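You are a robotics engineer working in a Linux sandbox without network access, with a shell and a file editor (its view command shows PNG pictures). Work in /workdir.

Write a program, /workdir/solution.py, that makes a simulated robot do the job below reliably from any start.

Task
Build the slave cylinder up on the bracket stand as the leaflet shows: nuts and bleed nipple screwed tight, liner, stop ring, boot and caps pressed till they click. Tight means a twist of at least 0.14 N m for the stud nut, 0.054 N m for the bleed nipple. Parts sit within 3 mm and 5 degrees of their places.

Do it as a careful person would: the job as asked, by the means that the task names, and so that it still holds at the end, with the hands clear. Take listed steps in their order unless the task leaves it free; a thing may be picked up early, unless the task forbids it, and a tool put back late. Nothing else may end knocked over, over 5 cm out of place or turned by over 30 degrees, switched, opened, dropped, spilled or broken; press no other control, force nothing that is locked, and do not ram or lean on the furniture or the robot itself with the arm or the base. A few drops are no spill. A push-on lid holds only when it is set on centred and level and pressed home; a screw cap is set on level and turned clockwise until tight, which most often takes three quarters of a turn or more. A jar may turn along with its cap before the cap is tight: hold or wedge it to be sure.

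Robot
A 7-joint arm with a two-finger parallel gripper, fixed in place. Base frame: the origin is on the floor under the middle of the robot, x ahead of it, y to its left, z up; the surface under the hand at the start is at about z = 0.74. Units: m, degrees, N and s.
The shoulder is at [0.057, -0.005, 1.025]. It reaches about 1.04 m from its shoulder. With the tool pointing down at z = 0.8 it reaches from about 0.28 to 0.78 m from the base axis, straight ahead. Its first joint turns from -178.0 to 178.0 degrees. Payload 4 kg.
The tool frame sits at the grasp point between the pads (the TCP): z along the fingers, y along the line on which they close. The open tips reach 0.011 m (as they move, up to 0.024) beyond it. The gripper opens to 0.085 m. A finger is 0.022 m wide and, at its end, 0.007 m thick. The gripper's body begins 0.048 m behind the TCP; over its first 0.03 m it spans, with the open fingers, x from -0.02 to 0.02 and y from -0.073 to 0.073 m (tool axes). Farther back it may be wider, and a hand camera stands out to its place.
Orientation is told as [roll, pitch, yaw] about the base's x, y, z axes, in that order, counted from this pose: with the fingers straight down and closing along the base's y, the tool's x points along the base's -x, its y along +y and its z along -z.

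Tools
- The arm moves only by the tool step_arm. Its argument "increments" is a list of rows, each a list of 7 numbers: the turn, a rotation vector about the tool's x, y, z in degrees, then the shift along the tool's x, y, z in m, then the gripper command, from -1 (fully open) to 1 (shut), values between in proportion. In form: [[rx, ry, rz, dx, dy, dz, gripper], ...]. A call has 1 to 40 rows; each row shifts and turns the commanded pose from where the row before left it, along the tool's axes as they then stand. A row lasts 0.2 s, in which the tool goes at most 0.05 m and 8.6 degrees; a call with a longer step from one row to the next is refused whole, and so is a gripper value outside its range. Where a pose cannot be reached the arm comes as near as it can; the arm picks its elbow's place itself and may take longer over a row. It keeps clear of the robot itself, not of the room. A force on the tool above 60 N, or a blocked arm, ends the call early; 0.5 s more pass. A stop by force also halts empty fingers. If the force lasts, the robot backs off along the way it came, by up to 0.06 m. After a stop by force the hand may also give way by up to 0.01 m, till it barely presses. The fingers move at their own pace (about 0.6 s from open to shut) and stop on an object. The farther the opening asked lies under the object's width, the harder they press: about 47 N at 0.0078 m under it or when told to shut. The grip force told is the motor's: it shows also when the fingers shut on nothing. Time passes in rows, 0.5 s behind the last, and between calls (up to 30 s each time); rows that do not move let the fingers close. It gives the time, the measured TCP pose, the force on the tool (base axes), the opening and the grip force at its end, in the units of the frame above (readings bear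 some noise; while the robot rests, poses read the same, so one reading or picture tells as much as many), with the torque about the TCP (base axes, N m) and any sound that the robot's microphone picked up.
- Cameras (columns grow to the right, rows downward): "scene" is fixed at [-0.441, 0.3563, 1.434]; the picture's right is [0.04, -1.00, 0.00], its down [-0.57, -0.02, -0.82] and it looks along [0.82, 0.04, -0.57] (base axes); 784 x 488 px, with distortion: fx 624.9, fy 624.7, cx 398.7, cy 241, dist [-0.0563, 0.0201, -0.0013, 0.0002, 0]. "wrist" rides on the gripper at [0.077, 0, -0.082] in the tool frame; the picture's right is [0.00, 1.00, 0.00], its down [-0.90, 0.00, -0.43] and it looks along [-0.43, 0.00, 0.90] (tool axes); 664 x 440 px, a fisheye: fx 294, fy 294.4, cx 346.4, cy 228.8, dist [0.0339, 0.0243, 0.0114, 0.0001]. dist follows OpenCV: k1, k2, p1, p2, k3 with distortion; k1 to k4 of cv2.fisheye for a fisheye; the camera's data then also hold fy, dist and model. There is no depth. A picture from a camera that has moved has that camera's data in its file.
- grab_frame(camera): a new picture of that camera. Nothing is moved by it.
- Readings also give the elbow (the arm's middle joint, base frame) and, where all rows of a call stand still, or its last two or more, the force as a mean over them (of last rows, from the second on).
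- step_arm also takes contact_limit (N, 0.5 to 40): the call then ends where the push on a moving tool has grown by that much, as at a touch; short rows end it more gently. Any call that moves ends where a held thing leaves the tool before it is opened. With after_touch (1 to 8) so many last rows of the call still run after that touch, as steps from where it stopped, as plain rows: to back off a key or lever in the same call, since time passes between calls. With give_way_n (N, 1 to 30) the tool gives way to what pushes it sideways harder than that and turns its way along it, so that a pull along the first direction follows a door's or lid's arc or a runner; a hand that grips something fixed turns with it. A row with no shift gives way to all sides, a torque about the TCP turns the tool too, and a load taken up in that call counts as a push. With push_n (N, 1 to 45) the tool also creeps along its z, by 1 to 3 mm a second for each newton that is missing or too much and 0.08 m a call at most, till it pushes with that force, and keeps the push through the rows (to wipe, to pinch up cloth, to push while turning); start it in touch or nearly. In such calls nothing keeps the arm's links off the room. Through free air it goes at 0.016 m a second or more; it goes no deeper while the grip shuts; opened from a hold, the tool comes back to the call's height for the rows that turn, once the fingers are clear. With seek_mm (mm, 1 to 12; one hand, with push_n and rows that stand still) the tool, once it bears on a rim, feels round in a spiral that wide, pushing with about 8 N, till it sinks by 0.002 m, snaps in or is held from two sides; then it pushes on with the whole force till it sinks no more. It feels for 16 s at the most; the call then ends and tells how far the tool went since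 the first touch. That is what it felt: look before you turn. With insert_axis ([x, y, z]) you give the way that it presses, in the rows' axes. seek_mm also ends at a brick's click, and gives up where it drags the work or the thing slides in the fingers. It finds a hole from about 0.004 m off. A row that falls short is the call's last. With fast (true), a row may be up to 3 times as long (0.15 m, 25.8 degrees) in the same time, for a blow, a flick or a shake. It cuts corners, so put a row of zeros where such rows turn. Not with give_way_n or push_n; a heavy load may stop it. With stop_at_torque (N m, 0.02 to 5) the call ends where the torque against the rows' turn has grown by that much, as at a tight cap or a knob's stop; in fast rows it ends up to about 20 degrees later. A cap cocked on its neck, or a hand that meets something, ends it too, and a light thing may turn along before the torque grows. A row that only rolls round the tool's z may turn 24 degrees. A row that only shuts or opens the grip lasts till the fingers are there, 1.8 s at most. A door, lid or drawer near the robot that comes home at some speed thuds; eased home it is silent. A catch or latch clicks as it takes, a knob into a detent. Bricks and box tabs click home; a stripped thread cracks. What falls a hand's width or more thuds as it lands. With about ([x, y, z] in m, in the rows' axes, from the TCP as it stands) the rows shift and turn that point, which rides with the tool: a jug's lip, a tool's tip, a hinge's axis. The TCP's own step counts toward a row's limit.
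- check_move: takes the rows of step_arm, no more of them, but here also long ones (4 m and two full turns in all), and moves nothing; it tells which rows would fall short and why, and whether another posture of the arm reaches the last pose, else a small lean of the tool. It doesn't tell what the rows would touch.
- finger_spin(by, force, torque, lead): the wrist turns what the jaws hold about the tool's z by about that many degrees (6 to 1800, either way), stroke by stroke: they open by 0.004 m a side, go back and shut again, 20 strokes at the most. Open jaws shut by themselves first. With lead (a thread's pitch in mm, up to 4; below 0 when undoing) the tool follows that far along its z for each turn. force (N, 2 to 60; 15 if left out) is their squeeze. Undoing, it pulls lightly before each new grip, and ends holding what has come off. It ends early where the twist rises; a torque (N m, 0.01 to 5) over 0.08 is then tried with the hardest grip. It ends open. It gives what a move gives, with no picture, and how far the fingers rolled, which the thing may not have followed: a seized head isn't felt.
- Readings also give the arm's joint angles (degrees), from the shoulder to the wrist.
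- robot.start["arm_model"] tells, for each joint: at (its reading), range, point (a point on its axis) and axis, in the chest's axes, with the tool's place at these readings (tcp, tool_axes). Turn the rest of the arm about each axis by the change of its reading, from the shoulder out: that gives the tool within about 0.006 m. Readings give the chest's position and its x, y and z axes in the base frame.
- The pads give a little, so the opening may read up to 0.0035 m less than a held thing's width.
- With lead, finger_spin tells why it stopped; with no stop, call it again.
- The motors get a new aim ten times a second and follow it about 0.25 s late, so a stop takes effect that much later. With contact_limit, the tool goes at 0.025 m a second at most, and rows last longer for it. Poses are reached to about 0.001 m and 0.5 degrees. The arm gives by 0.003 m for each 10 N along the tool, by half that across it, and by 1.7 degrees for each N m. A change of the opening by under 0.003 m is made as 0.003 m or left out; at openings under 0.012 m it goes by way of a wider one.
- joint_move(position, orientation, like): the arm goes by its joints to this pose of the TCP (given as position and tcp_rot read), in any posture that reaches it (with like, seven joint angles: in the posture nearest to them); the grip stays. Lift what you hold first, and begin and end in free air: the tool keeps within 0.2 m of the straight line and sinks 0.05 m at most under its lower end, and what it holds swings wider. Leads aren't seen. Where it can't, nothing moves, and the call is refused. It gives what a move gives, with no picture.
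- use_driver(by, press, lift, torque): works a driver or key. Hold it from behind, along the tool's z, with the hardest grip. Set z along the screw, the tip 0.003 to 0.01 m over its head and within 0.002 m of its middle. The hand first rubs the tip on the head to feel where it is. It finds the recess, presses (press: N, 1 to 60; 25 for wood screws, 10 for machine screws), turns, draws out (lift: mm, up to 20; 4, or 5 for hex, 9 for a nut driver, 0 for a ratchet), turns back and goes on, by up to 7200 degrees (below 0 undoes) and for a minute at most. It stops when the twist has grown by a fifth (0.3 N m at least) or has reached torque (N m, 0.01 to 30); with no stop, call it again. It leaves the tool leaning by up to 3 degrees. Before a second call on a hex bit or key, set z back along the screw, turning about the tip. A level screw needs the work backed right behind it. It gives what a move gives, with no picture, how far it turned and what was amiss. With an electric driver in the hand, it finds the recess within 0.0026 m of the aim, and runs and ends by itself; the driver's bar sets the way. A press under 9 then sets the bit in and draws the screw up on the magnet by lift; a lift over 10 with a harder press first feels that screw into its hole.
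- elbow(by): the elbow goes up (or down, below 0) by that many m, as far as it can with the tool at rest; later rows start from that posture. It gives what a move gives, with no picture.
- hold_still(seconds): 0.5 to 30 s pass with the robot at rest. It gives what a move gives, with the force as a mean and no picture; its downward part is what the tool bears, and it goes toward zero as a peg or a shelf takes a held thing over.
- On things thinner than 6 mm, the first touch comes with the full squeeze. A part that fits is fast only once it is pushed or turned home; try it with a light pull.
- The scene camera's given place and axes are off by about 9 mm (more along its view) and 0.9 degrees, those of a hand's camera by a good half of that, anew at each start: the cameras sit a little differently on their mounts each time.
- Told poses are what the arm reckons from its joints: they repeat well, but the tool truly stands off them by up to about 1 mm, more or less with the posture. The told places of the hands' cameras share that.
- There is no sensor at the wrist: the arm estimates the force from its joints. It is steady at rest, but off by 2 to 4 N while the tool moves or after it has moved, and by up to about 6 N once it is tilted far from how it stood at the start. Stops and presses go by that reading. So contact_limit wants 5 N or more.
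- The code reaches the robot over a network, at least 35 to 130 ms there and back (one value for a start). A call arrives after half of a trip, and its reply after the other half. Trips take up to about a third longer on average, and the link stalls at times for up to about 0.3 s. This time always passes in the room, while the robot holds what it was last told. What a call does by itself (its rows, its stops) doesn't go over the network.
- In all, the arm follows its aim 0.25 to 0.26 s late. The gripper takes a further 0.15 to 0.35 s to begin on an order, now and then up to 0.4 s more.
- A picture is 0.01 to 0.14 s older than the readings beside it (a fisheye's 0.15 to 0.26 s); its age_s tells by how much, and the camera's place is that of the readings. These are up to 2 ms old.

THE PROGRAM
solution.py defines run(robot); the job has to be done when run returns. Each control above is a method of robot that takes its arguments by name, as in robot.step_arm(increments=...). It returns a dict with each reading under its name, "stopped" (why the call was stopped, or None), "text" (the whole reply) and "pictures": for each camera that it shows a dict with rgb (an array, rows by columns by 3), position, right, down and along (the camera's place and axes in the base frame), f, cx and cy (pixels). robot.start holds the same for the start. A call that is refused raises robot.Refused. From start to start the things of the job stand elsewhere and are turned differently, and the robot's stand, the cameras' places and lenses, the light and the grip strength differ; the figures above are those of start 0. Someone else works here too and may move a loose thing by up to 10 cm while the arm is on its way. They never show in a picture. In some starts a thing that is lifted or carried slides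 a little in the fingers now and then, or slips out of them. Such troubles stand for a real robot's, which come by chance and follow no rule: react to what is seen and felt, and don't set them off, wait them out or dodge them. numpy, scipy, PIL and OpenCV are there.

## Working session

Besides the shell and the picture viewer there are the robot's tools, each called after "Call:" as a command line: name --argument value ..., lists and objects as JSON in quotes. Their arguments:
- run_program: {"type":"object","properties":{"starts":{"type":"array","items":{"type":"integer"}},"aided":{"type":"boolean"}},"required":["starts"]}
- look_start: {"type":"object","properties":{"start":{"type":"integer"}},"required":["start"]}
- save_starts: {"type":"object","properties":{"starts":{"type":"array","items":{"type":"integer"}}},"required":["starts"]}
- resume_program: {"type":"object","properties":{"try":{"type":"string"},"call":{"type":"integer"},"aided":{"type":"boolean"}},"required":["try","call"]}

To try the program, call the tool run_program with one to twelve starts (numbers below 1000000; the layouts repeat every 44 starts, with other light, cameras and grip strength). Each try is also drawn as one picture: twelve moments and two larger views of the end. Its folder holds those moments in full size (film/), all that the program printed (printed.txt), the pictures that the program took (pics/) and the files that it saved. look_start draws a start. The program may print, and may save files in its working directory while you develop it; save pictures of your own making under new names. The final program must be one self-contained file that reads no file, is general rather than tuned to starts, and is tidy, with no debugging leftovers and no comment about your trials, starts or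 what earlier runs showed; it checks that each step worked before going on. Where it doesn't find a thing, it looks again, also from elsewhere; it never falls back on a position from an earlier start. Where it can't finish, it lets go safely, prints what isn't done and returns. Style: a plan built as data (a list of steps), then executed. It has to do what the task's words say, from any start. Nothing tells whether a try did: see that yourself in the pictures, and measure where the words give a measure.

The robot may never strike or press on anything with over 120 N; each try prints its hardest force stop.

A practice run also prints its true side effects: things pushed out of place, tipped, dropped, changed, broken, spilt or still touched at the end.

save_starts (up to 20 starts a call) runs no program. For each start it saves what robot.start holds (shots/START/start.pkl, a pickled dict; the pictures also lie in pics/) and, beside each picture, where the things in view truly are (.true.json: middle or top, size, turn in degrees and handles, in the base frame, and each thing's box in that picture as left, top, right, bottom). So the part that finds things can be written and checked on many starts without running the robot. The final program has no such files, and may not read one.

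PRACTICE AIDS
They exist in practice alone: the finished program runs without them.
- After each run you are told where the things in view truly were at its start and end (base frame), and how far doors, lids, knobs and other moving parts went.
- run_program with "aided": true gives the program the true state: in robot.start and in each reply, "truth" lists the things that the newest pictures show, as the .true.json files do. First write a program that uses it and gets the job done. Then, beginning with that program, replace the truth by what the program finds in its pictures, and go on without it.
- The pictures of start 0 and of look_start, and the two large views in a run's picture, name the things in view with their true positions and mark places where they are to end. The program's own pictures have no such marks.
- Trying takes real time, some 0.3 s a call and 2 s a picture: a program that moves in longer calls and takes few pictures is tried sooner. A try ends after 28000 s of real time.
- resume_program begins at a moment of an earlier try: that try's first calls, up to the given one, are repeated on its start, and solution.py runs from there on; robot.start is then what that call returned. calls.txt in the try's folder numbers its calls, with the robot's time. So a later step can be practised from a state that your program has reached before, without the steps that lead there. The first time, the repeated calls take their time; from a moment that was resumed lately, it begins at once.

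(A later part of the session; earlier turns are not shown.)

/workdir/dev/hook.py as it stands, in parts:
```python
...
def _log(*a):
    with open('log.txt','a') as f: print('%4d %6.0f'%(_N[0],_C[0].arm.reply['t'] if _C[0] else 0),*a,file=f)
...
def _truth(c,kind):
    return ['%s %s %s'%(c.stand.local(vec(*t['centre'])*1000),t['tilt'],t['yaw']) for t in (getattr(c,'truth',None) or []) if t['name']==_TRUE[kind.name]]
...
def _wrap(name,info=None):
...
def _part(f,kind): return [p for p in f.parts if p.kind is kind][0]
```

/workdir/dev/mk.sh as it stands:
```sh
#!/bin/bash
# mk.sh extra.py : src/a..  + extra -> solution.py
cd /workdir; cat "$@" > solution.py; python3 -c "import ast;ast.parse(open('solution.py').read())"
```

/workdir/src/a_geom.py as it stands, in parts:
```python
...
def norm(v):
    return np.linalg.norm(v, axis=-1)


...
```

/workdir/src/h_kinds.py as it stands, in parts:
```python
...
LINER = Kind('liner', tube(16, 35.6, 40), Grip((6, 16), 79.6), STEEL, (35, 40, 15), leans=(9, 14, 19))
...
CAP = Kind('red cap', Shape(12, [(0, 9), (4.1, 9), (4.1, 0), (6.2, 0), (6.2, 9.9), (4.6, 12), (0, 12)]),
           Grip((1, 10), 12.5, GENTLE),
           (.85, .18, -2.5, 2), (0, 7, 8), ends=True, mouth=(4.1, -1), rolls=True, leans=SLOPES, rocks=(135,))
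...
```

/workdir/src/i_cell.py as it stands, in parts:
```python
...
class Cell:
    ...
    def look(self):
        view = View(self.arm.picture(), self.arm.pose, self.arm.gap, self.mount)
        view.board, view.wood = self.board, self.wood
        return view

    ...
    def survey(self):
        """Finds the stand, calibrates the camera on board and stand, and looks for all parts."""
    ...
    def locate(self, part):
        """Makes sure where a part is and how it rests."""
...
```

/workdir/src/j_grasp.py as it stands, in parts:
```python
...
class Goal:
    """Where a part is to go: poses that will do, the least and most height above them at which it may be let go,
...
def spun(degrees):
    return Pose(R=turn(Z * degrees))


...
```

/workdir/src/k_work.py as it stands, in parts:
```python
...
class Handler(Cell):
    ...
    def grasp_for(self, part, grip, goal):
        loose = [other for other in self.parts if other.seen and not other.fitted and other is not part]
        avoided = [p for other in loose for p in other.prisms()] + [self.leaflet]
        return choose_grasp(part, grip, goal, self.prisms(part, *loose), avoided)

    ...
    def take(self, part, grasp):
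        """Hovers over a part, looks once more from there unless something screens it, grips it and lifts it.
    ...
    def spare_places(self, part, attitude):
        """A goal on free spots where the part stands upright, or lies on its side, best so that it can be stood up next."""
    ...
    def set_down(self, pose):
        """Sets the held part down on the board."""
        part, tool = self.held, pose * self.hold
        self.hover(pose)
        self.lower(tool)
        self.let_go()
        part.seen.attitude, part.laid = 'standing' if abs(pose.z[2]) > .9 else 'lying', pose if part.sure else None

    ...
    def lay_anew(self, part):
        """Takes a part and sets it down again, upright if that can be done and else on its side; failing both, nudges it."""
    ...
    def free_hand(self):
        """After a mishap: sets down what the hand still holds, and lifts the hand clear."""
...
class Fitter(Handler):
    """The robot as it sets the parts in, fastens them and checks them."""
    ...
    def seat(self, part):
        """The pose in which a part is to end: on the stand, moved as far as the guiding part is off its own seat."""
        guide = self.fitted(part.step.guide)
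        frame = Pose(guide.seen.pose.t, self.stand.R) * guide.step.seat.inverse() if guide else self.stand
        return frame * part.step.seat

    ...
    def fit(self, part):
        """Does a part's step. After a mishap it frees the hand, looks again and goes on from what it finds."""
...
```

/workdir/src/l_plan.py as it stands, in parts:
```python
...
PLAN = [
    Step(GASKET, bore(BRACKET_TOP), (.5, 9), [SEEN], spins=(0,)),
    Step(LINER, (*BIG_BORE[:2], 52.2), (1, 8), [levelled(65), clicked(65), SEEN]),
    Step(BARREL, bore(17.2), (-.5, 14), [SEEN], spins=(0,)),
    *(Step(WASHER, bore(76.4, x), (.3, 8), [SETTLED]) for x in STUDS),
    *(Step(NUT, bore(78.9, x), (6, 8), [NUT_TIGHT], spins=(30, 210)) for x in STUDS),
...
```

```bash
cd /workdir/dev; cat > e37.py <<'E'

for _n in ('settle','regrip'): _wrap(_n,None)
for _s in PLAN: _s.finish=[functools.partial(getattr(Fitter,x.func.__name__),**x.keywords) if hasattr(x,'func') else getattr(Fitter,x.__name__) for x in _s.finish]
_si=Fitter.set_in; _OFF={}
def _si2(self,part,release):
    off=_OFF.pop(part,None)
    if off is not None:
        t=release*self.hold; release=release+(t.x*off[0]+t.y*off[1]); _log('OFFSET',off)
    _si(self,part,release)
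    if part.kind is LINER:
        self.look(); _log('TRUE',_truth(self,part.kind))
Fitter.set_in=_si2
_bd=Fitter.bear_down
def _bd2(self,*a):
    _bd(self,*a); self.look(); _log('TRUE liner',_truth(self,LINER))
def run(robot):
    f=Fitter(robot,PLAN); p0=f.arm.pose.t; rng=np.random.default_rng(int(abs(p0).sum()))
    try:
        f.survey(); cap=_part(f,CAP)
        if norm(p0-(324,325,1085))<4:
            Fitter.bear_down=_bd2
            f.fit(f.parts[0]); f.fit(f.parts[1])
        elif norm(p0-(272,349,1040))<4 or norm(p0-(488,106,1023))<4:
            f.fit(f.parts[0]); f.fit(f.parts[2])
            for k,o in ((3,(1.6,.5)),(4,(-1.6,.5))): _OFF[f.parts[k]]=o; f.fit(f.parts[k])
        elif cap.seen.attitude!='standing':
            while f.arm.reply['t']<250:
                try:
                    f.locate(cap); st=cap.step
                    g=f.grasp_for(cap,CAP.grip,Goal([f.seat(cap)*spun(a) for a in st.spins],st.drop,st.slant))
                    if g:
                        _log('READY'); g=f.grasp_for(cap,CAP.grip,f.spare_places(cap,'lying')); f.take(cap,g); f.set_down(g.release)
                    else: f.lay_anew(cap)
                except Trouble as e:
                    print(e); f.free_hand()
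        else:
            _OFF[f.parts[1]]=(rng.choice([-1,1])*rng.uniform(1.3,2.6),0); f.fit(f.parts[1])
    except Trouble as e: print('stop',e)
    f.free_hand()
E
./mk.sh src/*.py 2>/dev/null; cd ..; dev/mk.sh src/*.py dev/hook.py dev/e37.py
```

```text
(no output)
```

Call:
run_program --starts '[139,142,128,137,1,36,38,7,10,14,21]' --aided true

```text
start 139: the program ran to its end; ended at 208 s after 100 calls; force stops 0; side effects: none; picture: runs/086_start139/film.png
truly, at the start (base frame, m): flange gasket middle [0.27, 0.628, 0.761], turned -45.0 degrees; cylinder barrel middle [0.276, 0.464, 0.793], turned -45.0 degrees; thick washer middle [0.191, 0.566, 0.761], turned -45.0 degrees; thick washer middle [0.226, 0.53, 0.761], turned -45.0 degrees; return spring middle [0.762, 0.124, 0.769], turned -141.0 degrees; cup seal middle [0.68, 0.288, 0.757], turned -106.0 degrees; cylinder piston middle [0.607, 0.22, 0.765], turned 170.0 degrees; clutch rod middle [0.742, 0.17, 0.789], turned -45.0 degrees; steel liner middle [0.35, 0.541, 0.76], turned -45.0 degrees; stud nut middle [0.152, 0.527, 0.763], turned -45.0 degrees; stud nut middle [0.187, 0.491, 0.763], turned -45.0 degrees; brass stop ring middle [0.673, 0.058, 0.756], turned 145.0 degrees; bleed nipple middle [0.524, 0.081, 0.758], turned -48.0 degrees; rubber boot middle [0.633, 0.132, 0.77], turned 57.0 degrees; blue rod tip middle [0.688, -0.036, 0.748], turned -141.0 degrees; box spanner middle [0.163, 0.431, 0.812], turned -45.0 degrees
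truly, at the end (base frame, m): flange gasket middle [0.52, 0.325, 0.821], turned -45.0 degrees; cylinder barrel middle [0.276, 0.464, 0.793], turned -45.0 degrees; thick washer middle [0.191, 0.566, 0.761], turned -45.0 degrees; thick washer middle [0.226, 0.53, 0.761], turned -45.0 degrees; return spring middle [0.762, 0.124, 0.769], turned -141.0 degrees; cup seal middle [0.68, 0.289, 0.757], turned -106.0 degrees; cylinder piston middle [0.607, 0.22, 0.765], turned 170.0 degrees; clutch rod middle [0.742, 0.17, 0.789], turned -45.0 degrees; steel liner middle [0.44, 0.404, 0.812], turned -72.0 degrees; stud nut middle [0.152, 0.527, 0.763], turned -45.0 degrees; stud nut middle [0.187, 0.491, 0.763], turned -45.0 degrees; brass stop ring middle [0.673, 0.058, 0.756], turned 145.0 degrees; bleed nipple middle [0.524, 0.081, 0.758], turned -48.0 degrees; red dust cap middle [0.814, 0.179, 0.746], turned 137.0 degrees; rubber boot middle [0.633, 0.132, 0.77], turned 57.0 degrees; blue rod tip middle [0.688, -0.036, 0.748], turned -141.0 degrees

start 142: the program ran to its end; ended at 215 s after 110 calls; force stops 0; side effects: none; picture: runs/086_start142/film.png
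truly, at the start (base frame, m): flange gasket middle [0.235, 0.734, 0.761], turned -45.0 degrees; cylinder barrel middle [0.241, 0.57, 0.793], turned -45.0 degrees; thick washer middle [0.156, 0.672, 0.761], turned -45.0 degrees; thick washer middle [0.191, 0.636, 0.761], turned -45.0 degrees; return spring middle [0.683, 0.366, 0.769], turned -2.0 degrees; cup seal middle [0.591, 0.395, 0.757], turned 36.0 degrees; cylinder piston middle [0.716, 0.185, 0.765], turned -131.0 degrees; clutch rod middle [0.707, 0.276, 0.789], turned -45.0 degrees; steel liner middle [0.315, 0.647, 0.76], turned -45.0 degrees; stud nut middle [0.117, 0.633, 0.763], turned -45.0 degrees; stud nut middle [0.152, 0.598, 0.763], turned -45.0 degrees; brass stop ring middle [0.583, 0.09, 0.756], turned 41.0 degrees; bleed nipple middle [0.643, 0.398, 0.758], turned 96.0 degrees; red dust cap middle [0.666, 0.16, 0.758], turned -107.0 degrees; rubber boot middle [0.672, 0.247, 0.77], turned 27.0 degrees; blue rod tip middle [0.499, 0.117, 0.76], turned 160.0 degrees
truly, at the end (base frame, m): cylinder barrel middle [0.487, 0.433, 0.81], turned -45.0 degrees; thick washer middle [0.512, 0.403, 0.83], turned -98.0 degrees; thick washer middle [0.456, 0.459, 0.83], turned -113.0 degrees; return spring middle [0.683, 0.366, 0.769], turned -2.0 degrees; cup seal middle [0.591, 0.395, 0.757], turned 36.0 degrees; cylinder piston middle [0.716, 0.185, 0.765], turned -131.0 degrees; clutch rod middle [0.707, 0.276, 0.789], turned -45.0 degrees; steel liner middle [0.315, 0.647, 0.76], turned -45.0 degrees; stud nut middle [0.117, 0.633, 0.763], turned -45.0 degrees; stud nut middle [0.152, 0.598, 0.763], turned -45.0 degrees; brass stop ring middle [0.583, 0.09, 0.756], turned 41.0 degrees;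 bleed nipple middle [0.643, 0.398, 0.758], turned 96.0 degrees; red dust cap middle [0.666, 0.16, 0.758], turned -106.0 degrees; rubber boot middle [0.672, 0.247, 0.77], turned 27.0 degrees; blue rod tip middle [0.499, 0.117, 0.76], turned 160.0 degrees; bracket stand middle [0.443, 0.472, 0.797], turned -45.0 degrees

start 128: the program ran to its end; ended at 221 s after 108 calls; force stops 0; side effects: none; picture: runs/086_start128/film.png
truly, at the start (base frame, m): flange gasket middle [0.535, 0.253, 0.761], turned -90.0 degrees; cylinder barrel middle [0.423, 0.133, 0.793], turned -90.0 degrees; thick washer middle [0.435, 0.265, 0.761], turned -90.0 degrees; thick washer middle [0.435, 0.215, 0.761], turned -90.0 degrees; return spring middle [0.521, -0.444, 0.769], turned 117.0 degrees; cup seal middle [0.513, -0.263, 0.757], turned -111.0 degrees; cylinder piston middle [0.566, -0.27, 0.765], turned 69.0 degrees; clutch rod middle [0.545, -0.405, 0.789], turned -90.0 degrees; steel liner middle [0.548, 0.135, 0.76], turned 99.0 degrees; stud nut middle [0.38, 0.265, 0.763], turned -90.0 degrees; stud nut middle [0.38, 0.215, 0.763], turned -90.0 degrees; brass stop ring middle [0.367, -0.391, 0.756], turned 1.0 degrees; bleed nipple middle [0.475, -0.464, 0.758], turned -38.0 degrees; red dust cap middle [0.357, -0.474, 0.758], turned -97.0 degrees; rubber boot middle [0.424, -0.47, 0.77], turned -22.0 degrees; blue rod tip middle [0.584, -0.447, 0.76], turned -123.0 degrees
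truly, at the end (base frame, m): flange gasket middle [0.497, -0.138, 0.821], turned -90.0 degrees; cylinder barrel middle [0.5, -0.138, 0.81], turned -90.0 degrees; thick washer middle [0.497, -0.178, 0.83], turned -113.0 degrees; thick washer middle [0.498, -0.098, 0.83], turned -107.0 degrees; return spring middle [0.521, -0.444, 0.769], turned 117.0 degrees; cup seal middle [0.513, -0.263, 0.757], turned -111.0 degrees; cylinder piston middle [0.566, -0.27, 0.765], turned 69.0 degrees; clutch rod middle [0.545, -0.405, 0.789], turned -90.0 degrees; steel liner middle [0.548, 0.135, 0.76], turned 99.0 degrees; stud nut middle [0.38, 0.265, 0.763], turned -90.0 degrees; stud nut middle [0.38, 0.215, 0.763], turned -90.0 degrees; brass stop ring middle [0.367, -0.391, 0.756], turned 1.0 degrees; bleed nipple middle [0.475, -0.464, 0.758], turned -38.0 degrees; red dust cap middle [0.357, -0.474, 0.758], turned -97.0 degrees; rubber boot middle [0.424, -0.47, 0.77], turned -22.0 degrees; blue rod tip middle [0.584, -0.447, 0.76], turned -123.0 degrees

start 137: the program ran to its end; ended at 281 s after 92 calls; force stops 0; side effects: none; picture: runs/086_start137/film.png
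truly, at the start (base frame, m): flange gasket middle [0.235, 0.663, 0.761], turned -45.0 degrees; cylinder barrel middle [0.241, 0.5, 0.793], turned -45.0 degrees; thick washer middle [0.156, 0.601, 0.761], turned -45.0 degrees; thick washer middle [0.191, 0.566, 0.761], turned -45.0 degrees; return spring middle [0.769, 0.182, 0.769], turned 76.0 degrees; cup seal middle [0.597, 0.269, 0.757], turned -9.0 degrees; cylinder piston middle [0.668, 0.212, 0.765], turned -119.0 degrees; clutch rod middle [0.707, 0.205, 0.789], turned -45.0 degrees; steel liner middle [0.315, 0.576, 0.76], turned -45.0 degrees; stud nut middle [0.117, 0.562, 0.763], turned -45.0 degrees; stud nut middle [0.152, 0.527, 0.763], turned -45.0 degrees; brass stop ring middle [0.61, 0.023, 0.756], turned 133.0 degrees; bleed nipple middle [0.564, 0.206, 0.758], turned 151.0 degrees; red dust cap middle [0.701, 0.036, 0.746], turned -132.0 degrees; rubber boot middle [0.723, 0.154, 0.77], turned 138.0 degrees; blue rod tip middle [0.756, 0.224, 0.76], turned 123.0 degrees
truly, at the end (base frame, m): flange gasket middle [0.235, 0.663, 0.761], turned -45.0 degrees; cylinder barrel middle [0.241, 0.5, 0.793], turned -45.0 degrees; thick washer middle [0.156, 0.601, 0.761], turned -45.0 degrees; thick washer middle [0.191, 0.566, 0.761], turned -45.0 degrees; return spring middle [0.769, 0.182, 0.769], turned 76.0 degrees; cup seal middle [0.597, 0.269, 0.757], turned -9.0 degrees; cylinder piston middle [0.668, 0.212, 0.765], turned -119.0 degrees; clutch rod middle [0.707, 0.205, 0.789], turned -45.0 degrees; steel liner middle [0.315, 0.576, 0.76], turned -45.0 degrees; stud nut middle [0.117, 0.562, 0.763], turned -45.0 degrees; stud nut middle [0.152, 0.527, 0.763], turned -45.0 degrees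; brass stop ring middle [0.61, 0.023, 0.756], turned 133.0 degrees; bleed nipple middle [0.564, 0.206, 0.758], turned 151.0 degrees; red dust cap middle [0.517, 0.092, 0.758], turned -55.0 degrees; rubber boot middle [0.723, 0.154, 0.77], turned 138.0 degrees; blue rod tip middle [0.756, 0.224, 0.76], turned 123.0 degrees

start 1: the program ran to its end; ended at 284 s after 92 calls; force stops 0; side effects: none; picture: runs/086_start1/film.png
truly, at the start (base frame, m): flange gasket middle [0.199, 0.628, 0.761], turned -45.0 degrees; cylinder barrel middle [0.205, 0.464, 0.793], turned -45.0 degrees; thick washer middle [0.12, 0.566, 0.761], turned -45.0 degrees; thick washer middle [0.156, 0.53, 0.761], turned -45.0 degrees; return spring middle [0.569, 0.007, 0.769], turned 144.0 degrees; cup seal middle [0.644, 0.233, 0.757], turned -154.0 degrees; cylinder piston middle [0.636, 0.151, 0.765], turned -144.0 degrees; clutch rod middle [0.672, 0.17, 0.789], turned -45.0 degrees; steel liner middle [0.279, 0.541, 0.76], turned -45.0 degrees; stud nut middle [0.081, 0.527, 0.763], turned -45.0 degrees; stud nut middle [0.117, 0.491, 0.763], turned -45.0 degrees; brass stop ring middle [0.553, 0.253, 0.756], turned -135.0 degrees; bleed nipple middle [0.614, 0.194, 0.758], turned -57.0 degrees; red dust cap middle [0.579, -0.044, 0.746], turned 46.0 degrees; rubber boot middle [0.627, 0.03, 0.77], turned 91.0 degrees; blue rod tip middle [0.682, 0.125, 0.76], turned -67.0 degrees
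truly, at the end (base frame, m): flange gasket middle [0.199, 0.628, 0.761], turned -45.0 degrees; cylinder barrel middle [0.205, 0.464, 0.793], turned -45.0 degrees; thick washer middle [0.12, 0.566, 0.761], turned -45.0 degrees; thick washer middle [0.156, 0.53, 0.761], turned -45.0 degrees; return spring middle [0.569, 0.007, 0.769], turned 144.0 degrees; cup seal middle [0.644, 0.233, 0.757], turned -154.0 degrees; cylinder piston middle [0.636, 0.151, 0.765], turned -144.0 degrees; clutch rod middle [0.672, 0.17, 0.789], turned -45.0 degrees; steel liner middle [0.279, 0.541, 0.76], turned -45.0 degrees; stud nut middle [0.081, 0.527, 0.763], turned -45.0 degrees; stud nut middle [0.117, 0.491, 0.763], turned -45.0 degrees; brass stop ring middle [0.553, 0.253, 0.756], turned -135.0 degrees; bleed nipple middle [0.614, 0.194, 0.758], turned -58.0 degrees; red dust cap middle [0.477, 0.054, 0.758], turned 136.0 degrees; rubber boot middle [0.627, 0.03, 0.77], turned 91.0 degrees; blue rod tip middle [0.682, 0.125, 0.76], turned -67.0 degrees

start 36: the program ran to its end; ended at 294 s after 96 calls; force stops 0; side effects: none; picture: runs/086_start36/film.png
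truly, at the start (base frame, m): flange gasket middle [0.235, 0.734, 0.761], turned -45.0 degrees; cylinder barrel middle [0.241, 0.57, 0.793], turned -45.0 degrees; thick washer middle [0.156, 0.672, 0.761], turned -45.0 degrees; thick washer middle [0.191, 0.636, 0.761], turned -45.0 degrees; return spring middle [0.654, 0.306, 0.769], turned -59.0 degrees; cup seal middle [0.78, 0.291, 0.752], turned 135.0 degrees; cylinder piston middle [0.709, 0.39, 0.752], turned -44.0 degrees; clutch rod middle [0.707, 0.276, 0.789], turned -45.0 degrees; steel liner middle [0.349, 0.648, 0.76], turned -135.0 degrees; stud nut middle [0.117, 0.633, 0.763], turned -45.0 degrees; stud nut middle [0.152, 0.598, 0.763], turned -45.0 degrees; brass stop ring middle [0.682, 0.219, 0.756], turned 0.0 degrees; bleed nipple middle [0.723, 0.239, 0.758], turned -159.0 degrees; red dust cap middle [0.685, 0.102, 0.746], turned -143.0 degrees; rubber boot middle [0.608, 0.091, 0.77], turned 82.0 degrees; blue rod tip middle [0.56, 0.12, 0.76], turned 69.0 degrees
truly, at the end (base frame, m): flange gasket middle [0.235, 0.734, 0.761], turned -45.0 degrees; cylinder barrel middle [0.241, 0.57, 0.793], turned -45.0 degrees; thick washer middle [0.156, 0.672, 0.761], turned -45.0 degrees; thick washer middle [0.191, 0.636, 0.761], turned -45.0 degrees; return spring middle [0.654, 0.306, 0.769], turned -59.0 degrees; cup seal middle [0.78, 0.291, 0.752], turned 135.0 degrees; cylinder piston middle [0.709, 0.39, 0.752], turned -44.0 degrees; clutch rod middle [0.707, 0.276, 0.789], turned -45.0 degrees; steel liner middle [0.349, 0.648, 0.76], turned -135.0 degrees; stud nut middle [0.117, 0.633, 0.763], turned -45.0 degrees; stud nut middle [0.152, 0.598, 0.763], turned -45.0 degrees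; brass stop ring middle [0.682, 0.219, 0.756], turned 0.0 degrees; bleed nipple middle [0.723, 0.239, 0.758], turned -159.0 degrees; red dust cap middle [0.24, 0.439, 0.758], turned -50.0 degrees; rubber boot middle [0.608, 0.091, 0.77], turned 82.0 degrees; blue rod tip middle [0.56, 0.12, 0.76], turned 69.0 degrees

start 38: the program ran to its end; ended at 173 s after 77 calls; force stops 0; side effects: none; picture: runs/086_start38/film.png
truly, at the start (base frame, m): flange gasket middle [0.535, 0.253, 0.761], turned -90.0 degrees; cylinder barrel middle [0.423, 0.133, 0.793], turned -90.0 degrees; thick washer middle [0.435, 0.265, 0.761], turned -90.0 degrees; thick washer middle [0.435, 0.215, 0.761], turned -90.0 degrees; return spring middle [0.532, -0.296, 0.769], turned -2.0 degrees; cup seal middle [0.422, -0.404, 0.757], turned 111.0 degrees; cylinder piston middle [0.585, -0.432, 0.765], turned 80.0 degrees; clutch rod middle [0.545, -0.405, 0.789], turned -90.0 degrees; steel liner middle [0.53, 0.135, 0.76], turned -90.0 degrees; stud nut middle [0.38, 0.265, 0.763], turned -90.0 degrees; stud nut middle [0.38, 0.215, 0.763], turned -90.0 degrees; brass stop ring middle [0.525, -0.487, 0.752], turned 66.0 degrees; bleed nipple middle [0.47, -0.456, 0.758], turned -15.0 degrees; red dust cap middle [0.484, -0.507, 0.746], turned 111.0 degrees; rubber boot middle [0.387, -0.462, 0.77], turned 73.0 degrees; blue rod tip middle [0.314, -0.464, 0.76], turned 156.0 degrees
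truly, at the end (base frame, m): flange gasket middle [0.535, 0.253, 0.761], turned -90.0 degrees; cylinder barrel middle [0.424, 0.133, 0.793], turned -90.0 degrees; thick washer middle [0.435, 0.265, 0.761], turned -90.0 degrees; thick washer middle [0.435, 0.215, 0.761], turned -90.0 degrees; return spring middle [0.532, -0.296, 0.769], turned -2.0 degrees; cup seal middle [0.422, -0.404, 0.757], turned 111.0 degrees; cylinder piston middle [0.585, -0.432, 0.765], turned 80.0 degrees; clutch rod middle [0.545, -0.405, 0.789], turned -90.0 degrees; steel liner middle [0.497, -0.025, 0.812], turned -117.0 degrees; stud nut middle [0.38, 0.265, 0.763], turned -90.0 degrees; stud nut middle [0.38, 0.215, 0.763], turned -90.0 degrees; brass stop ring middle [0.525, -0.487, 0.752], turned 66.0 degrees; bleed nipple middle [0.47, -0.456, 0.758], turned -15.0 degrees; red dust cap middle [0.484, -0.507, 0.746], turned 111.0 degrees; rubber boot middle [0.387, -0.462, 0.77], turned 73.0 degrees; bracket stand middle [0.497, -0.08, 0.797], turned -90.0 degrees

start 7: the program ran to its end; ended at 298 s after 93 calls; force stops 0; side effects: none; picture: runs/086_start7/film.png
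truly, at the start (base frame, m): flange gasket middle [0.27, 0.628, 0.761], turned -45.0 degrees; cylinder barrel middle [0.276, 0.464, 0.793], turned -45.0 degrees; thick washer middle [0.191, 0.566, 0.761], turned -45.0 degrees; thick washer middle [0.226, 0.53, 0.761], turned -45.0 degrees; return spring middle [0.762, 0.124, 0.769], turned -141.0 degrees; cup seal middle [0.68, 0.288, 0.757], turned -106.0 degrees; cylinder piston middle [0.607, 0.22, 0.765], turned 170.0 degrees; clutch rod middle [0.742, 0.17, 0.789], turned -45.0 degrees; steel liner middle [0.35, 0.541, 0.76], turned -45.0 degrees; stud nut middle [0.152, 0.527, 0.763], turned -45.0 degrees; stud nut middle [0.187, 0.491, 0.763], turned -45.0 degrees; brass stop ring middle [0.673, 0.058, 0.756], turned 145.0 degrees; bleed nipple middle [0.524, 0.081, 0.758], turned -48.0 degrees; rubber boot middle [0.633, 0.132, 0.77], turned 57.0 degrees; blue rod tip middle [0.688, -0.036, 0.748], turned -141.0 degrees; bracket stand middle [0.479, 0.366, 0.797], turned -45.0 degrees
truly, at the end (base frame, m): flange gasket middle [0.27, 0.628, 0.761], turned -45.0 degrees; cylinder barrel middle [0.276, 0.464, 0.793], turned -45.0 degrees; thick washer middle [0.191, 0.566, 0.761], turned -45.0 degrees; thick washer middle [0.226, 0.53, 0.761], turned -45.0 degrees; return spring middle [0.762, 0.124, 0.769], turned -141.0 degrees; cup seal middle [0.68, 0.288, 0.757], turned -106.0 degrees; cylinder piston middle [0.607, 0.22, 0.765], turned 170.0 degrees; clutch rod middle [0.742, 0.17, 0.789], turned -45.0 degrees; steel liner middle [0.35, 0.541, 0.76], turned -45.0 degrees; stud nut middle [0.152, 0.527, 0.763], turned -45.0 degrees; stud nut middle [0.187, 0.491, 0.763], turned -45.0 degrees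; bleed nipple middle [0.524, 0.081, 0.758], turned -48.0 degrees; red dust cap middle [0.446, 0.162, 0.758], turned 89.0 degrees; rubber boot middle [0.633, 0.132, 0.77], turned 57.0 degrees; blue rod tip middle [0.688, -0.036, 0.748], turned -141.0 degrees; slave cylinder job board middle [0.435, 0.322, 0.758], turned -45.0 degrees

start 10: the program ran to its end; ended at 367 s after 181 calls; force stops 0; side effects: none; picture: runs/086_start10/film.png
truly, at the start (base frame, m): flange gasket middle [0.235, 0.734, 0.761], turned -45.0 degrees; cylinder barrel middle [0.241, 0.57, 0.793], turned -45.0 degrees; thick washer middle [0.156, 0.672, 0.761], turned -45.0 degrees; thick washer middle [0.191, 0.636, 0.761], turned -45.0 degrees; return spring middle [0.683, 0.366, 0.769], turned -2.0 degrees; cup seal middle [0.591, 0.395, 0.757], turned 36.0 degrees; cylinder piston middle [0.716, 0.185, 0.765], turned -131.0 degrees; clutch rod middle [0.707, 0.276, 0.789], turned -45.0 degrees; steel liner middle [0.315, 0.647, 0.76], turned -45.0 degrees; stud nut middle [0.117, 0.633, 0.763], turned -45.0 degrees; stud nut middle [0.152, 0.598, 0.763], turned -45.0 degrees; brass stop ring middle [0.583, 0.09, 0.756], turned 41.0 degrees; bleed nipple middle [0.643, 0.398, 0.758], turned 96.0 degrees; red dust cap middle [0.666, 0.16, 0.758], turned -107.0 degrees; rubber boot middle [0.672, 0.247, 0.77], turned 27.0 degrees; blue rod tip middle [0.499, 0.117, 0.76], turned 160.0 degrees
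truly, at the end (base frame, m): flange gasket middle [0.235, 0.734, 0.761], turned -45.0 degrees; cylinder barrel middle [0.241, 0.571, 0.793], turned -45.0 degrees; thick washer middle [0.156, 0.672, 0.761], turned -45.0 degrees; thick washer middle [0.191, 0.637, 0.761], turned -45.0 degrees; return spring middle [0.683, 0.366, 0.769], turned -2.0 degrees; cup seal middle [0.591, 0.395, 0.757], turned 36.0 degrees; cylinder piston middle [0.717, 0.185, 0.765], turned -131.0 degrees; clutch rod middle [0.707, 0.276, 0.789], turned -45.0 degrees; steel liner middle [0.405, 0.511, 0.812], turned 92.0 degrees; stud nut middle [0.117, 0.633, 0.763], turned -45.0 degrees; stud nut middle [0.152, 0.598, 0.763], turned -45.0 degrees; brass stop ring middle [0.584, 0.09, 0.756], turned 41.0 degrees; bleed nipple middle [0.644, 0.398, 0.758], turned 96.0 degrees; red dust cap middle [0.666, 0.16, 0.758], turned -107.0 degrees; rubber boot middle [0.672, 0.248, 0.77], turned 27.0 degrees; blue rod tip middle [0.499, 0.117, 0.76], turned 160.0 degrees
Mishap: the liner lies askew.
Mishap: the liner slipped out.

start 14: the program ran to its end; ended at 143 s after 66 calls; force stops 0; side effects: none; picture: runs/086_start14/film.png
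truly, at the start (base frame, m): flange gasket middle [0.535, 0.303, 0.761], turned -90.0 degrees; cylinder barrel middle [0.423, 0.183, 0.793], turned -90.0 degrees; thick washer middle [0.435, 0.315, 0.761], turned -90.0 degrees; thick washer middle [0.435, 0.265, 0.761], turned -90.0 degrees; return spring middle [0.367, -0.323, 0.769], turned 37.0 degrees; cup seal middle [0.623, -0.33, 0.745], turned -153.0 degrees; cylinder piston middle [0.591, -0.389, 0.765], turned -115.0 degrees; clutch rod middle [0.545, -0.355, 0.789], turned -90.0 degrees; steel liner middle [0.53, 0.185, 0.76], turned -90.0 degrees; stud nut middle [0.38, 0.315, 0.763], turned -90.0 degrees; stud nut middle [0.38, 0.265, 0.763], turned -90.0 degrees; brass stop ring middle [0.444, -0.336, 0.756], turned -25.0 degrees; bleed nipple middle [0.397, -0.4, 0.758], turned -48.0 degrees; red dust cap middle [0.539, -0.381, 0.758], turned 159.0 degrees; rubber boot middle [0.335, -0.411, 0.77], turned -113.0 degrees; blue rod tip middle [0.443, -0.439, 0.748], turned 163.0 degrees
truly, at the end (base frame, m): flange gasket middle [0.535, 0.303, 0.761], turned -90.0 degrees; cylinder barrel middle [0.423, 0.183, 0.793], turned -90.0 degrees; thick washer middle [0.435, 0.315, 0.761], turned -90.0 degrees; thick washer middle [0.435, 0.265, 0.761], turned -90.0 degrees; return spring middle [0.367, -0.323, 0.769], turned 37.0 degrees; cup seal middle [0.623, -0.33, 0.745], turned -153.0 degrees; cylinder piston middle [0.591, -0.389, 0.765], turned -115.0 degrees; clutch rod middle [0.545, -0.355, 0.789], turned -90.0 degrees; steel liner middle [0.497, 0.025, 0.812], turned -115.0 degrees; stud nut middle [0.38, 0.315, 0.763], turned -90.0 degrees; stud nut middle [0.38, 0.265, 0.763], turned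 -90.0 degrees; brass stop ring middle [0.444, -0.336, 0.756], turned -25.0 degrees; bleed nipple middle [0.397, -0.4, 0.758], turned -48.0 degrees; red dust cap middle [0.539, -0.381, 0.758], turned 159.0 degrees; rubber boot middle [0.335, -0.411, 0.77], turned -113.0 degrees; blue rod tip middle [0.443, -0.439, 0.748], turned 163.0 degrees

start 21: the program ran to its end; ended at 136 s after 68 calls; force stops 0; side effects: none; picture: runs/086_start21/film.png
truly, at the start (base frame, m): flange gasket middle [0.235, 0.592, 0.761], turned -45.0 degrees; cylinder barrel middle [0.241, 0.429, 0.793], turned -45.0 degrees; thick washer middle [0.156, 0.53, 0.761], turned -45.0 degrees; thick washer middle [0.191, 0.495, 0.761], turned -45.0 degrees; return spring middle [0.769, 0.125, 0.769], turned -87.0 degrees; cup seal middle [0.652, 0.066, 0.757], turned -67.0 degrees; cylinder piston middle [0.744, 0.163, 0.765], turned -118.0 degrees; clutch rod middle [0.707, 0.134, 0.789], turned -45.0 degrees; steel liner middle [0.346, 0.506, 0.76], turned -118.0 degrees; stud nut middle [0.117, 0.491, 0.763], turned -45.0 degrees; stud nut middle [0.152, 0.456, 0.763], turned -45.0 degrees; brass stop ring middle [0.646, -0.001, 0.756], turned -109.0 degrees; bleed nipple middle [0.32, 0.204, 0.758], turned -35.0 degrees; rubber boot middle [0.636, 0.151, 0.77], turned -5.0 degrees; blue rod tip middle [0.642, 0.25, 0.76], turned -11.0 degrees; box spanner middle [0.127, 0.396, 0.812], turned -45.0 degrees
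truly, at the end (base frame, m): flange gasket middle [0.235, 0.593, 0.761], turned -45.0 degrees; cylinder barrel middle [0.241, 0.429, 0.793], turned -45.0 degrees; thick washer middle [0.156, 0.53, 0.761], turned -45.0 degrees; thick washer middle [0.191, 0.495, 0.761], turned -45.0 degrees; return spring middle [0.769, 0.125, 0.769], turned -87.0 degrees; cup seal middle [0.652, 0.067, 0.757], turned -67.0 degrees; cylinder piston middle [0.744, 0.163, 0.765], turned -118.0 degrees; clutch rod middle [0.707, 0.134, 0.789], turned -45.0 degrees; steel liner middle [0.405, 0.369, 0.812], turned -98.0 degrees; stud nut middle [0.117, 0.492, 0.763], turned -45.0 degrees; stud nut middle [0.152, 0.456, 0.763], turned -45.0 degrees; brass stop ring middle [0.646, -0.001, 0.756], turned -109.0 degrees; bleed nipple middle [0.32, 0.204, 0.758], turned -35.0 degrees; red dust cap middle [0.709, 0.02, 0.746], turned -141.0 degrees; rubber boot middle [0.636, 0.151, 0.77], turned -5.0 degrees; blue rod tip middle [0.642, 0.25, 0.76], turned -11.0 degrees
```

```bash
cd /workdir; for s in 139 10 38 14 21; do echo == $s; grep -v "survey\|gasket\|grasp_for\|inspect" runs/086_start$s/log.txt | cut -c1-150 | awk -v s=$s 's==10 || s==139 || /OFFSET|TRUE|lower|TROUB/' | head -75; done
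```

```text
== 139
  29     64 lower  short 0.0 tip [-305.4   36.6    6.3] tilt 0 gap 62.4 sq 0 F [-0.4  0.2  0.9]   cpu 0 pic 8
  31     66    ! step_arm stopped in row 3: the held thing left the tool; the commanded pose is now the measured one None
  38     81 lower  short 0.0 tip [85.5 -3.1 68.5] tilt 0 gap 49.3 sq 4 F [-0.5  0.2  0.9]   cpu 0 pic 9
  38     81 work_in  short -0.4 of 5.5 tip [85.5 -3.1 68.5] tilt 0 gap 49.3 sq 4 F [-0.5  0.2  0.9]   cpu 0 pic 9
  60    129 find liner None standing [-151.2  -12.1    7.6] tilt 0 q 0.72 lead 788 err [ 0.  -0.4  0.2] 0 cpu 1 pic 15
  69    154 lower  short 0.0 tip [-151.7  -12.6   11.4] tilt 0 gap 85.1 sq 0 F [0.4 0.2 0.7]   cpu 0 pic 17
  71    157 take liner tip [-145.7   -6.5   34.1] tilt 0 gap 79.7 sq 33 F [-0.2  0.5 -0.5]   cpu 0 pic 17
  75    162 take_bearings liner True stand [0.2 0.2 0. ] match 0.71 seat [ 0. -0.  0.] INHAND [ 0.6 -0.1  0.1] tilt 0/0 cpu 0 pic 18
  77    168 lower  short 0.0 tip [-25.8  -4.   68.7] tilt 0 gap 79.7 sq 33 F [1.3 0.3 0.2]   cpu 0 pic 18
  77    168 work_in  short -0.3 of 1.9 tip [-25.8  -4.   68.7] tilt 0 gap 79.7 sq 33 F [1.3 0.3 0.2]   cpu 0 pic 18
  79    170 set_in liner tip [-25.9  -3.7  87.9] tilt 0 gap 85.1 sq 0 F [ 0.8 -0.1  0.9]   cpu 0 pic 18
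  80    170 TRUE ['[-24.9  -3.4  60.8] 0 -74.0']
  85    188 lower  short 4.7 tip [-25.5  -3.2  69.5] tilt 0 gap 65.6 sq 0 F [ 0.8 -0.4  2. ] ow 5: the force on the tool   cpu 0 pic 19
  86    189 level liner tip [-25.2  -3.6 103.9] tilt 0 gap 65.3 sq 0 F [-0.6  0.1 -0.4]   cpu 0 pic 19
  89    198 lower  short 20.7 tip [-25.3  -3.1  69.4] tilt 0 gap 65.3 sq 0 F [ 0.4 -0.2  1. ] ow 5: the force on the tool   cpu 0 pic 19
  93    200    ! step_arm None snap
  93    202 bear_down  tip [-25.3  -3.   68.3] tilt 0 gap 62.4 sq 4 F [-2.7 -1.6 13.8]   cpu 0 pic 19
  94    202 TRUE liner ['[-24.9  -3.4  59.8] 0 -72.0']
  95    202    ! step_arm stopped in row 1: the held thing left the tool; the commanded pose is now the measured one None
  96    204 push  True short 20.3 F [0.9 0.6 1.2] cpu 0 pic 20
  96    204 press liner tip [-25.2  -3.1  88.8] tilt 0 gap 65.6 sq 0 F [0.9 0.6 1.2]   cpu 0 pic 20
  98    206 take_bearings liner True stand [0.4 0.1 0. ] match 0.55 seat [-0.  0.  0.]  cpu 0 pic 21
  98    206 height_over_seat liner dz 0 q 1.00 true [ 0.3 -0.2 -0.4] 0 cpu 0 pic 21
  98    206 fit liner  cpu 5 pic 21
 100    208 free_hand  tip [-25.9  -2.7 108.3] tilt 0 gap 85.1 sq 0 F [ 0.1 -0.2 -0.4]   cpu 0 pic 21
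== 10
  30     74 lower  short 0.0 tip [-186.1   29.4   13.2] tilt 10 gap 85.3 sq 0 F [-0.9  0.  -0.1]   cpu 0 pic 8
  32     77 take liner tip [-185.9   29.3   34.7] tilt 10 gap 79.0 sq 57 F [-0.5  0.4 -1.1]   cpu 0 pic 8
  32     77 OFFSET (np.float64(2.3970791972163727), 0)
  36     89 take_bearings liner True stand [-0.1  1.4  0. ] match 0.67 seat [0. 0. 0.] INHAND [ 0.8 -0.4 -0.4] tilt 0/0 cpu 0 pic 9
  39     98 lower  short 5.2 tip [-26.8  -3.8  76.1] tilt 10 gap 79.0 sq 58 F [0.3 0.1 0.8] ow 5: the force on the tool   cpu 0 pic 9
  40     98    ! step_arm stopped in row 5: it sank and bears again, or is held from two sides; the commanded pose is now the measured one None
  41    103    ! step_arm stopped in row 5: it sank and bears again, or is held from two sides; the commanded pose is now the measured one None
  41    111 work_in  short 0.1 of 1.6 tip [-24.2  -3.   71.1] tilt 10 gap 79.0 sq 57 F [0.3 0.3 2.8] ow 5: it sank and bears agai  cpu 0 pic 9
  43    114 set_in liner tip [-23.5  -2.6  91.6] tilt 10 gap 85.3 sq 0 F [-0.6  0.4 -0.1]   cpu 0 pic 9
  44    114 TRUE ['[-24.6  -3.7  68.6] 9 96.0']
  49    130 lower  short 18.1 tip [-25.1  -3.5  82.8] tilt 0 gap 65.1 sq 0 F [-0.2 -1.1  1. ] ow 5: the force on the tool   cpu 0 pic 10
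  50    132 lower  short 14.1 tip [-25.   -3.5  82.8] tilt 0 gap 65.1 sq 0 F [-0.2 -1.   1.2] ow 6: the force on the tool   cpu 0 pic 10
  57    139 bear_down  tip [-29.5  -4.2  80.7] tilt 1 gap 66.7 sq 7 F [-6.7 -0.6 16.2]   cpu 0 pic 10
  61    149 lower  short 18.2 tip [-25.7  -3.4  82.9] tilt 0 gap 65.1 sq 0 F [0.  0.4 0.3] ow 5: the force on the tool   cpu 0 pic 10
  62    151 lower  short 14.1 tip [-26.1  -3.6  82.8] tilt 0 gap 65.1 sq 0 F [-0.5  0.3  0.3] ow 6: the force on the tool   cpu 0 pic 10
  76    166 bear_down  tip [-34.   -4.6  78.6] tilt 3 gap 68.8 sq 16 F [-15.2   7.4  29. ]   cpu 0 pic 10
  81    182 lower  short 14.5 tip [-25.7  -3.   79.2] tilt 0 gap 65.1 sq 1 F [-0.3  0.8  1.9] ow 5: the force on the tool   cpu 0 pic 10
  82    184 lower  short 10.5 tip [-25.6  -3.1  79.2] tilt 0 gap 65.1 sq 0 F [-0.4  0.8  1.9] ow 5: the force on the tool   cpu 0 pic 10
  90    192 bear_down  tip [-25.7  -3.4  78.4] tilt 1 gap 64.8 sq 8 F [-2.2 -2.8 23.5]   cpu 0 pic 10
  95    206 lower  short 17.3 tip [-25.5  -3.   82.3] tilt 0 gap 66.3 sq 0 F [0.2 0.6 1.7] ow 6: the force on the tool   cpu 0 pic 10
  96    207 lower  short 13.4 tip [-25.3  -3.   82.4] tilt 0 gap 66.3 sq 0 F [0.4 0.9 1.3] ow 6: the force on the tool   cpu 0 pic 10
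 107    219 bear_down  tip [-28.5  -6.9  79.5] tilt 2 gap 66.7 sq 14 F [-9.9 -6.1 29.7]   cpu 0 pic 10
 112    235 lower  short 17.4 tip [-25.9  -2.5  81.8] tilt 0 gap 63.9 sq 0 F [-0.1  1.5  0.6] ow 5: the force on the tool   cpu 0 pic 10
 113    236 lower  short 13.3 tip [-25.7  -2.9  81.7] tilt 0 gap 63.9 sq 0 F [-0.9  0.9  0.5] ow 5: the force on the tool   cpu 0 pic 10
 126    250 bear_down  tip [-29.4  -0.8  78.6] tilt 3 gap 66.3 sq 12 F [-3.3  9.8 26.3]   cpu 0 pic 10
 131    263 lower  short 17.1 tip [-25.2  -3.4  81.5] tilt 0 gap 63.9 sq 0 F [-0.3 -1.2  0.8] ow 5: the force on the tool   cpu 0 pic 10
 132    265 lower  short 12.8 tip [-25.2  -3.1  81.2] tilt 0 gap 63.9 sq 0 F [ 0.2 -1.   1.5] ow 6: the force on the tool   cpu 0 pic 10
 138    271 bear_down  tip [-24.9  -2.9  69.3] tilt 0 gap 63.9 sq 0 F [-0.5  0.3  0.2]   cpu 0 pic 10
 142    284 lower  short 0.0 tip [-25.1  -3.6  72.4] tilt 0 gap 85.3 sq 0 F [0.1 0.1 0. ]   cpu 0 pic 10
 143    285 regrip liner tip [-24.8  -4.2  68.7] tilt 0 gap 71.3 sq 1 F [-1.5 -2.3  2.3]   cpu 0 pic 10
 143    285 TROUBLE level liner the liner lies askew | tip [-24.8  -4.2  68.7] tilt 0 gap 71.3 sq 1 F [-1.5 -2.3  2.3]   pic 10 ['[-24.6  -3.7  68.6] 
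 147    296 TROUBLE fit liner the liner slipped out | tip [ -90.7 -170.9   28.5] tilt 0 gap 71.3 sq 0 F [-1.6  1.2  0.1]   pic 10 
 149    298 free_hand  tip [ -90.7 -170.3   35.4] tilt 0 gap 77.2 sq 0 F [-1.9  1.1 -0.3]   cpu 0 pic 10
 153    310 lower  short 0.0 tip [-25.1  -3.5  76.2] tilt 0 gap 85.3 sq 0 F [-0.5  0.3  0. ]   cpu 0 pic 10
 158    323 lower  short 0.0 tip [-25.6  -3.3  76.7] tilt 0 gap 85.3 sq 0 F [ 0.2  0.9 -0.3]   cpu 0 pic 10
 160    326 straighten liner False cpu 0 pic 10
 162    327 take_bearings liner True stand [0.2 1.  0. ] match 0.64 seat [ 0. -0.  0.]  cpu 0 pic 11
 162    327 height_over_seat liner dz 1 q 0.98 true [0.4 0.7 0.4] 0 cpu 0 pic 11
 166    345 lower  short 4.2 tip [-25.7  -3.2  68.9] tilt 0 gap 65.1 sq 0 F [0.  0.2 0.5] ow 5: the force on the tool   cpu 0 pic 11
 167    346 level liner tip [-24.8  -3.7 103.3] tilt 0 gap 65.1 sq 0 F [ 0.1  1.  -0.9]   cpu 0 pic 11
 170    354 lower  short 20.1 tip [-25.2  -3.2  68.8] tilt 0 gap 65.1 sq 0 F [-0.5 -0.4  1.9] ow 6: the force on the tool   cpu 0 pic 11
 176    359    ! step_arm None snap
 176    361 bear_down  tip [-25.7  -2.7  61.8] tilt 0 gap 65.1 sq 0 F [-0.6  2.   5.3]   cpu 0 pic 11
 177    362 push  True short 13.1 F [1.1 0.6 0.2] cpu 0 pic 11
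 177    362 press liner tip [-25.1  -3.6  87.6] tilt 0 gap 64.8 sq 0 F [1.1 0.6 0.2]   cpu 0 pic 11
 179    364 take_bearings liner True stand [0.2 1.3 0. ] match 0.66 seat [-0. -0.  0.]  cpu 0 pic 12
 179    364 height_over_seat liner dz -1 q 1.06 true [ 0.1  0.4 -0.6] 0 cpu 0 pic 12
 179    364 fit liner  cpu 7 pic 12
 181    367 free_hand  tip [-25.1  -4.5 107.8] tilt 0 gap 85.3 sq 0 F [ 0.1  0.3 -0.8]   cpu 0 pic 12
== 38
  30     84 lower  short 0.0 tip [-185.8   30.    11.7] tilt 0 gap 85.2 sq 0 F [-0.1  1.8 -0.6]   cpu 0 pic 8
  32     87 OFFSET (np.float64(-1.435414917681662), 0)
  39    100 lower  short 5.1 tip [-26.2  -3.2  73.9] tilt 0 gap 79.2 sq 53 F [-1.3  0.6 -1. ] ow 3: the force on the tool   cpu 0 pic 9
  43    116 TRUE ['[-25.5  -2.9  67.9] 10 -119.0']
  48    131 lower  short 18.0 tip [-25.6  -3.5  82.7] tilt 0 gap 65.1 sq 0 F [-1.4  0.9  0.8] ow 4: the force on the tool   cpu 0 pic 10
  49    132 lower  short 13.9 tip [-25.7  -3.5  82.6] tilt 0 gap 65.1 sq 0 F [-0.7  1.3 -0.9] ow 5: the force on the tool   cpu 0 pic 10
  60    151 lower  short 4.5 tip [-24.9  -3.   69.1] tilt 0 gap 65.1 sq 0 F [-0.9  0.9  1. ] ow 5: the force on the tool   cpu 0 pic 10
  64    160 lower  short 20.4 tip [-26.   -3.6  69.1] tilt 0 gap 65.1 sq 0 F [0.9 0.8 0. ] ow 4: the force on the tool   cpu 0 pic 10
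== 14
  30     80 lower  short 0.0 tip [-186.    29.3   11.3] tilt 0 gap 85.1 sq 0 F [1.3 1.5 0.6]   cpu 0 pic 8
  32     83 OFFSET (np.float64(-2.1987615162543777), 0)
  39     95 lower  short 6.1 tip [-25.6  -3.9  74.9] tilt 0 gap 79.2 sq 58 F [ 1.4 -0.3 -0.6] ow 4: the force on the tool   cpu 0 pic 9
  43    102 TRUE ['[-24.5  -3.4  61. ] 0 -114.0']
  48    120 lower  short 4.8 tip [-25.2  -3.1  69.6] tilt 0 gap 65.1 sq 1 F [2.3 1.1 0.7] ow 4: the force on the tool   cpu 0 pic 10
  52    128 lower  short 20.8 tip [-25.6  -3.6  69.6] tilt 0 gap 65.1 sq 0 F [ 1.5 -0.4 -1.5] ow 3: the force on the tool   cpu 0 pic 10
== 21
  30     69 lower  short 0.0 tip [-162.8   52.4   11.8] tilt 0 gap 85.3 sq 0 F [-1.5  0.7  0.9]   cpu 0 pic 8
  32     72 OFFSET (np.float64(1.6398514417093253), 0)
  39     84 lower  short 6.9 tip [-24.6  -2.7  75.5] tilt 0 gap 78.8 sq 50 F [-2.  -0.9  2. ] ow 4: the force on the tool   cpu 0 pic 9
  43     92 TRUE ['[-25.6  -3.1  61. ] 0 -98.0']
  48    110 lower  short 4.2 tip [-25.2  -3.1  68.9] tilt 0 gap 65.2 sq 0 F [ 0.2 -1.   0.2] ow 5: the force on the tool   cpu 0 pic 10
  52    119 lower  short 20.0 tip [-25.7  -4.1  68.7] tilt 0 gap 65.2 sq 0 F [-0.7 -0.6  1.4] ow 5: the force on the tool   cpu 0 pic 10
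```

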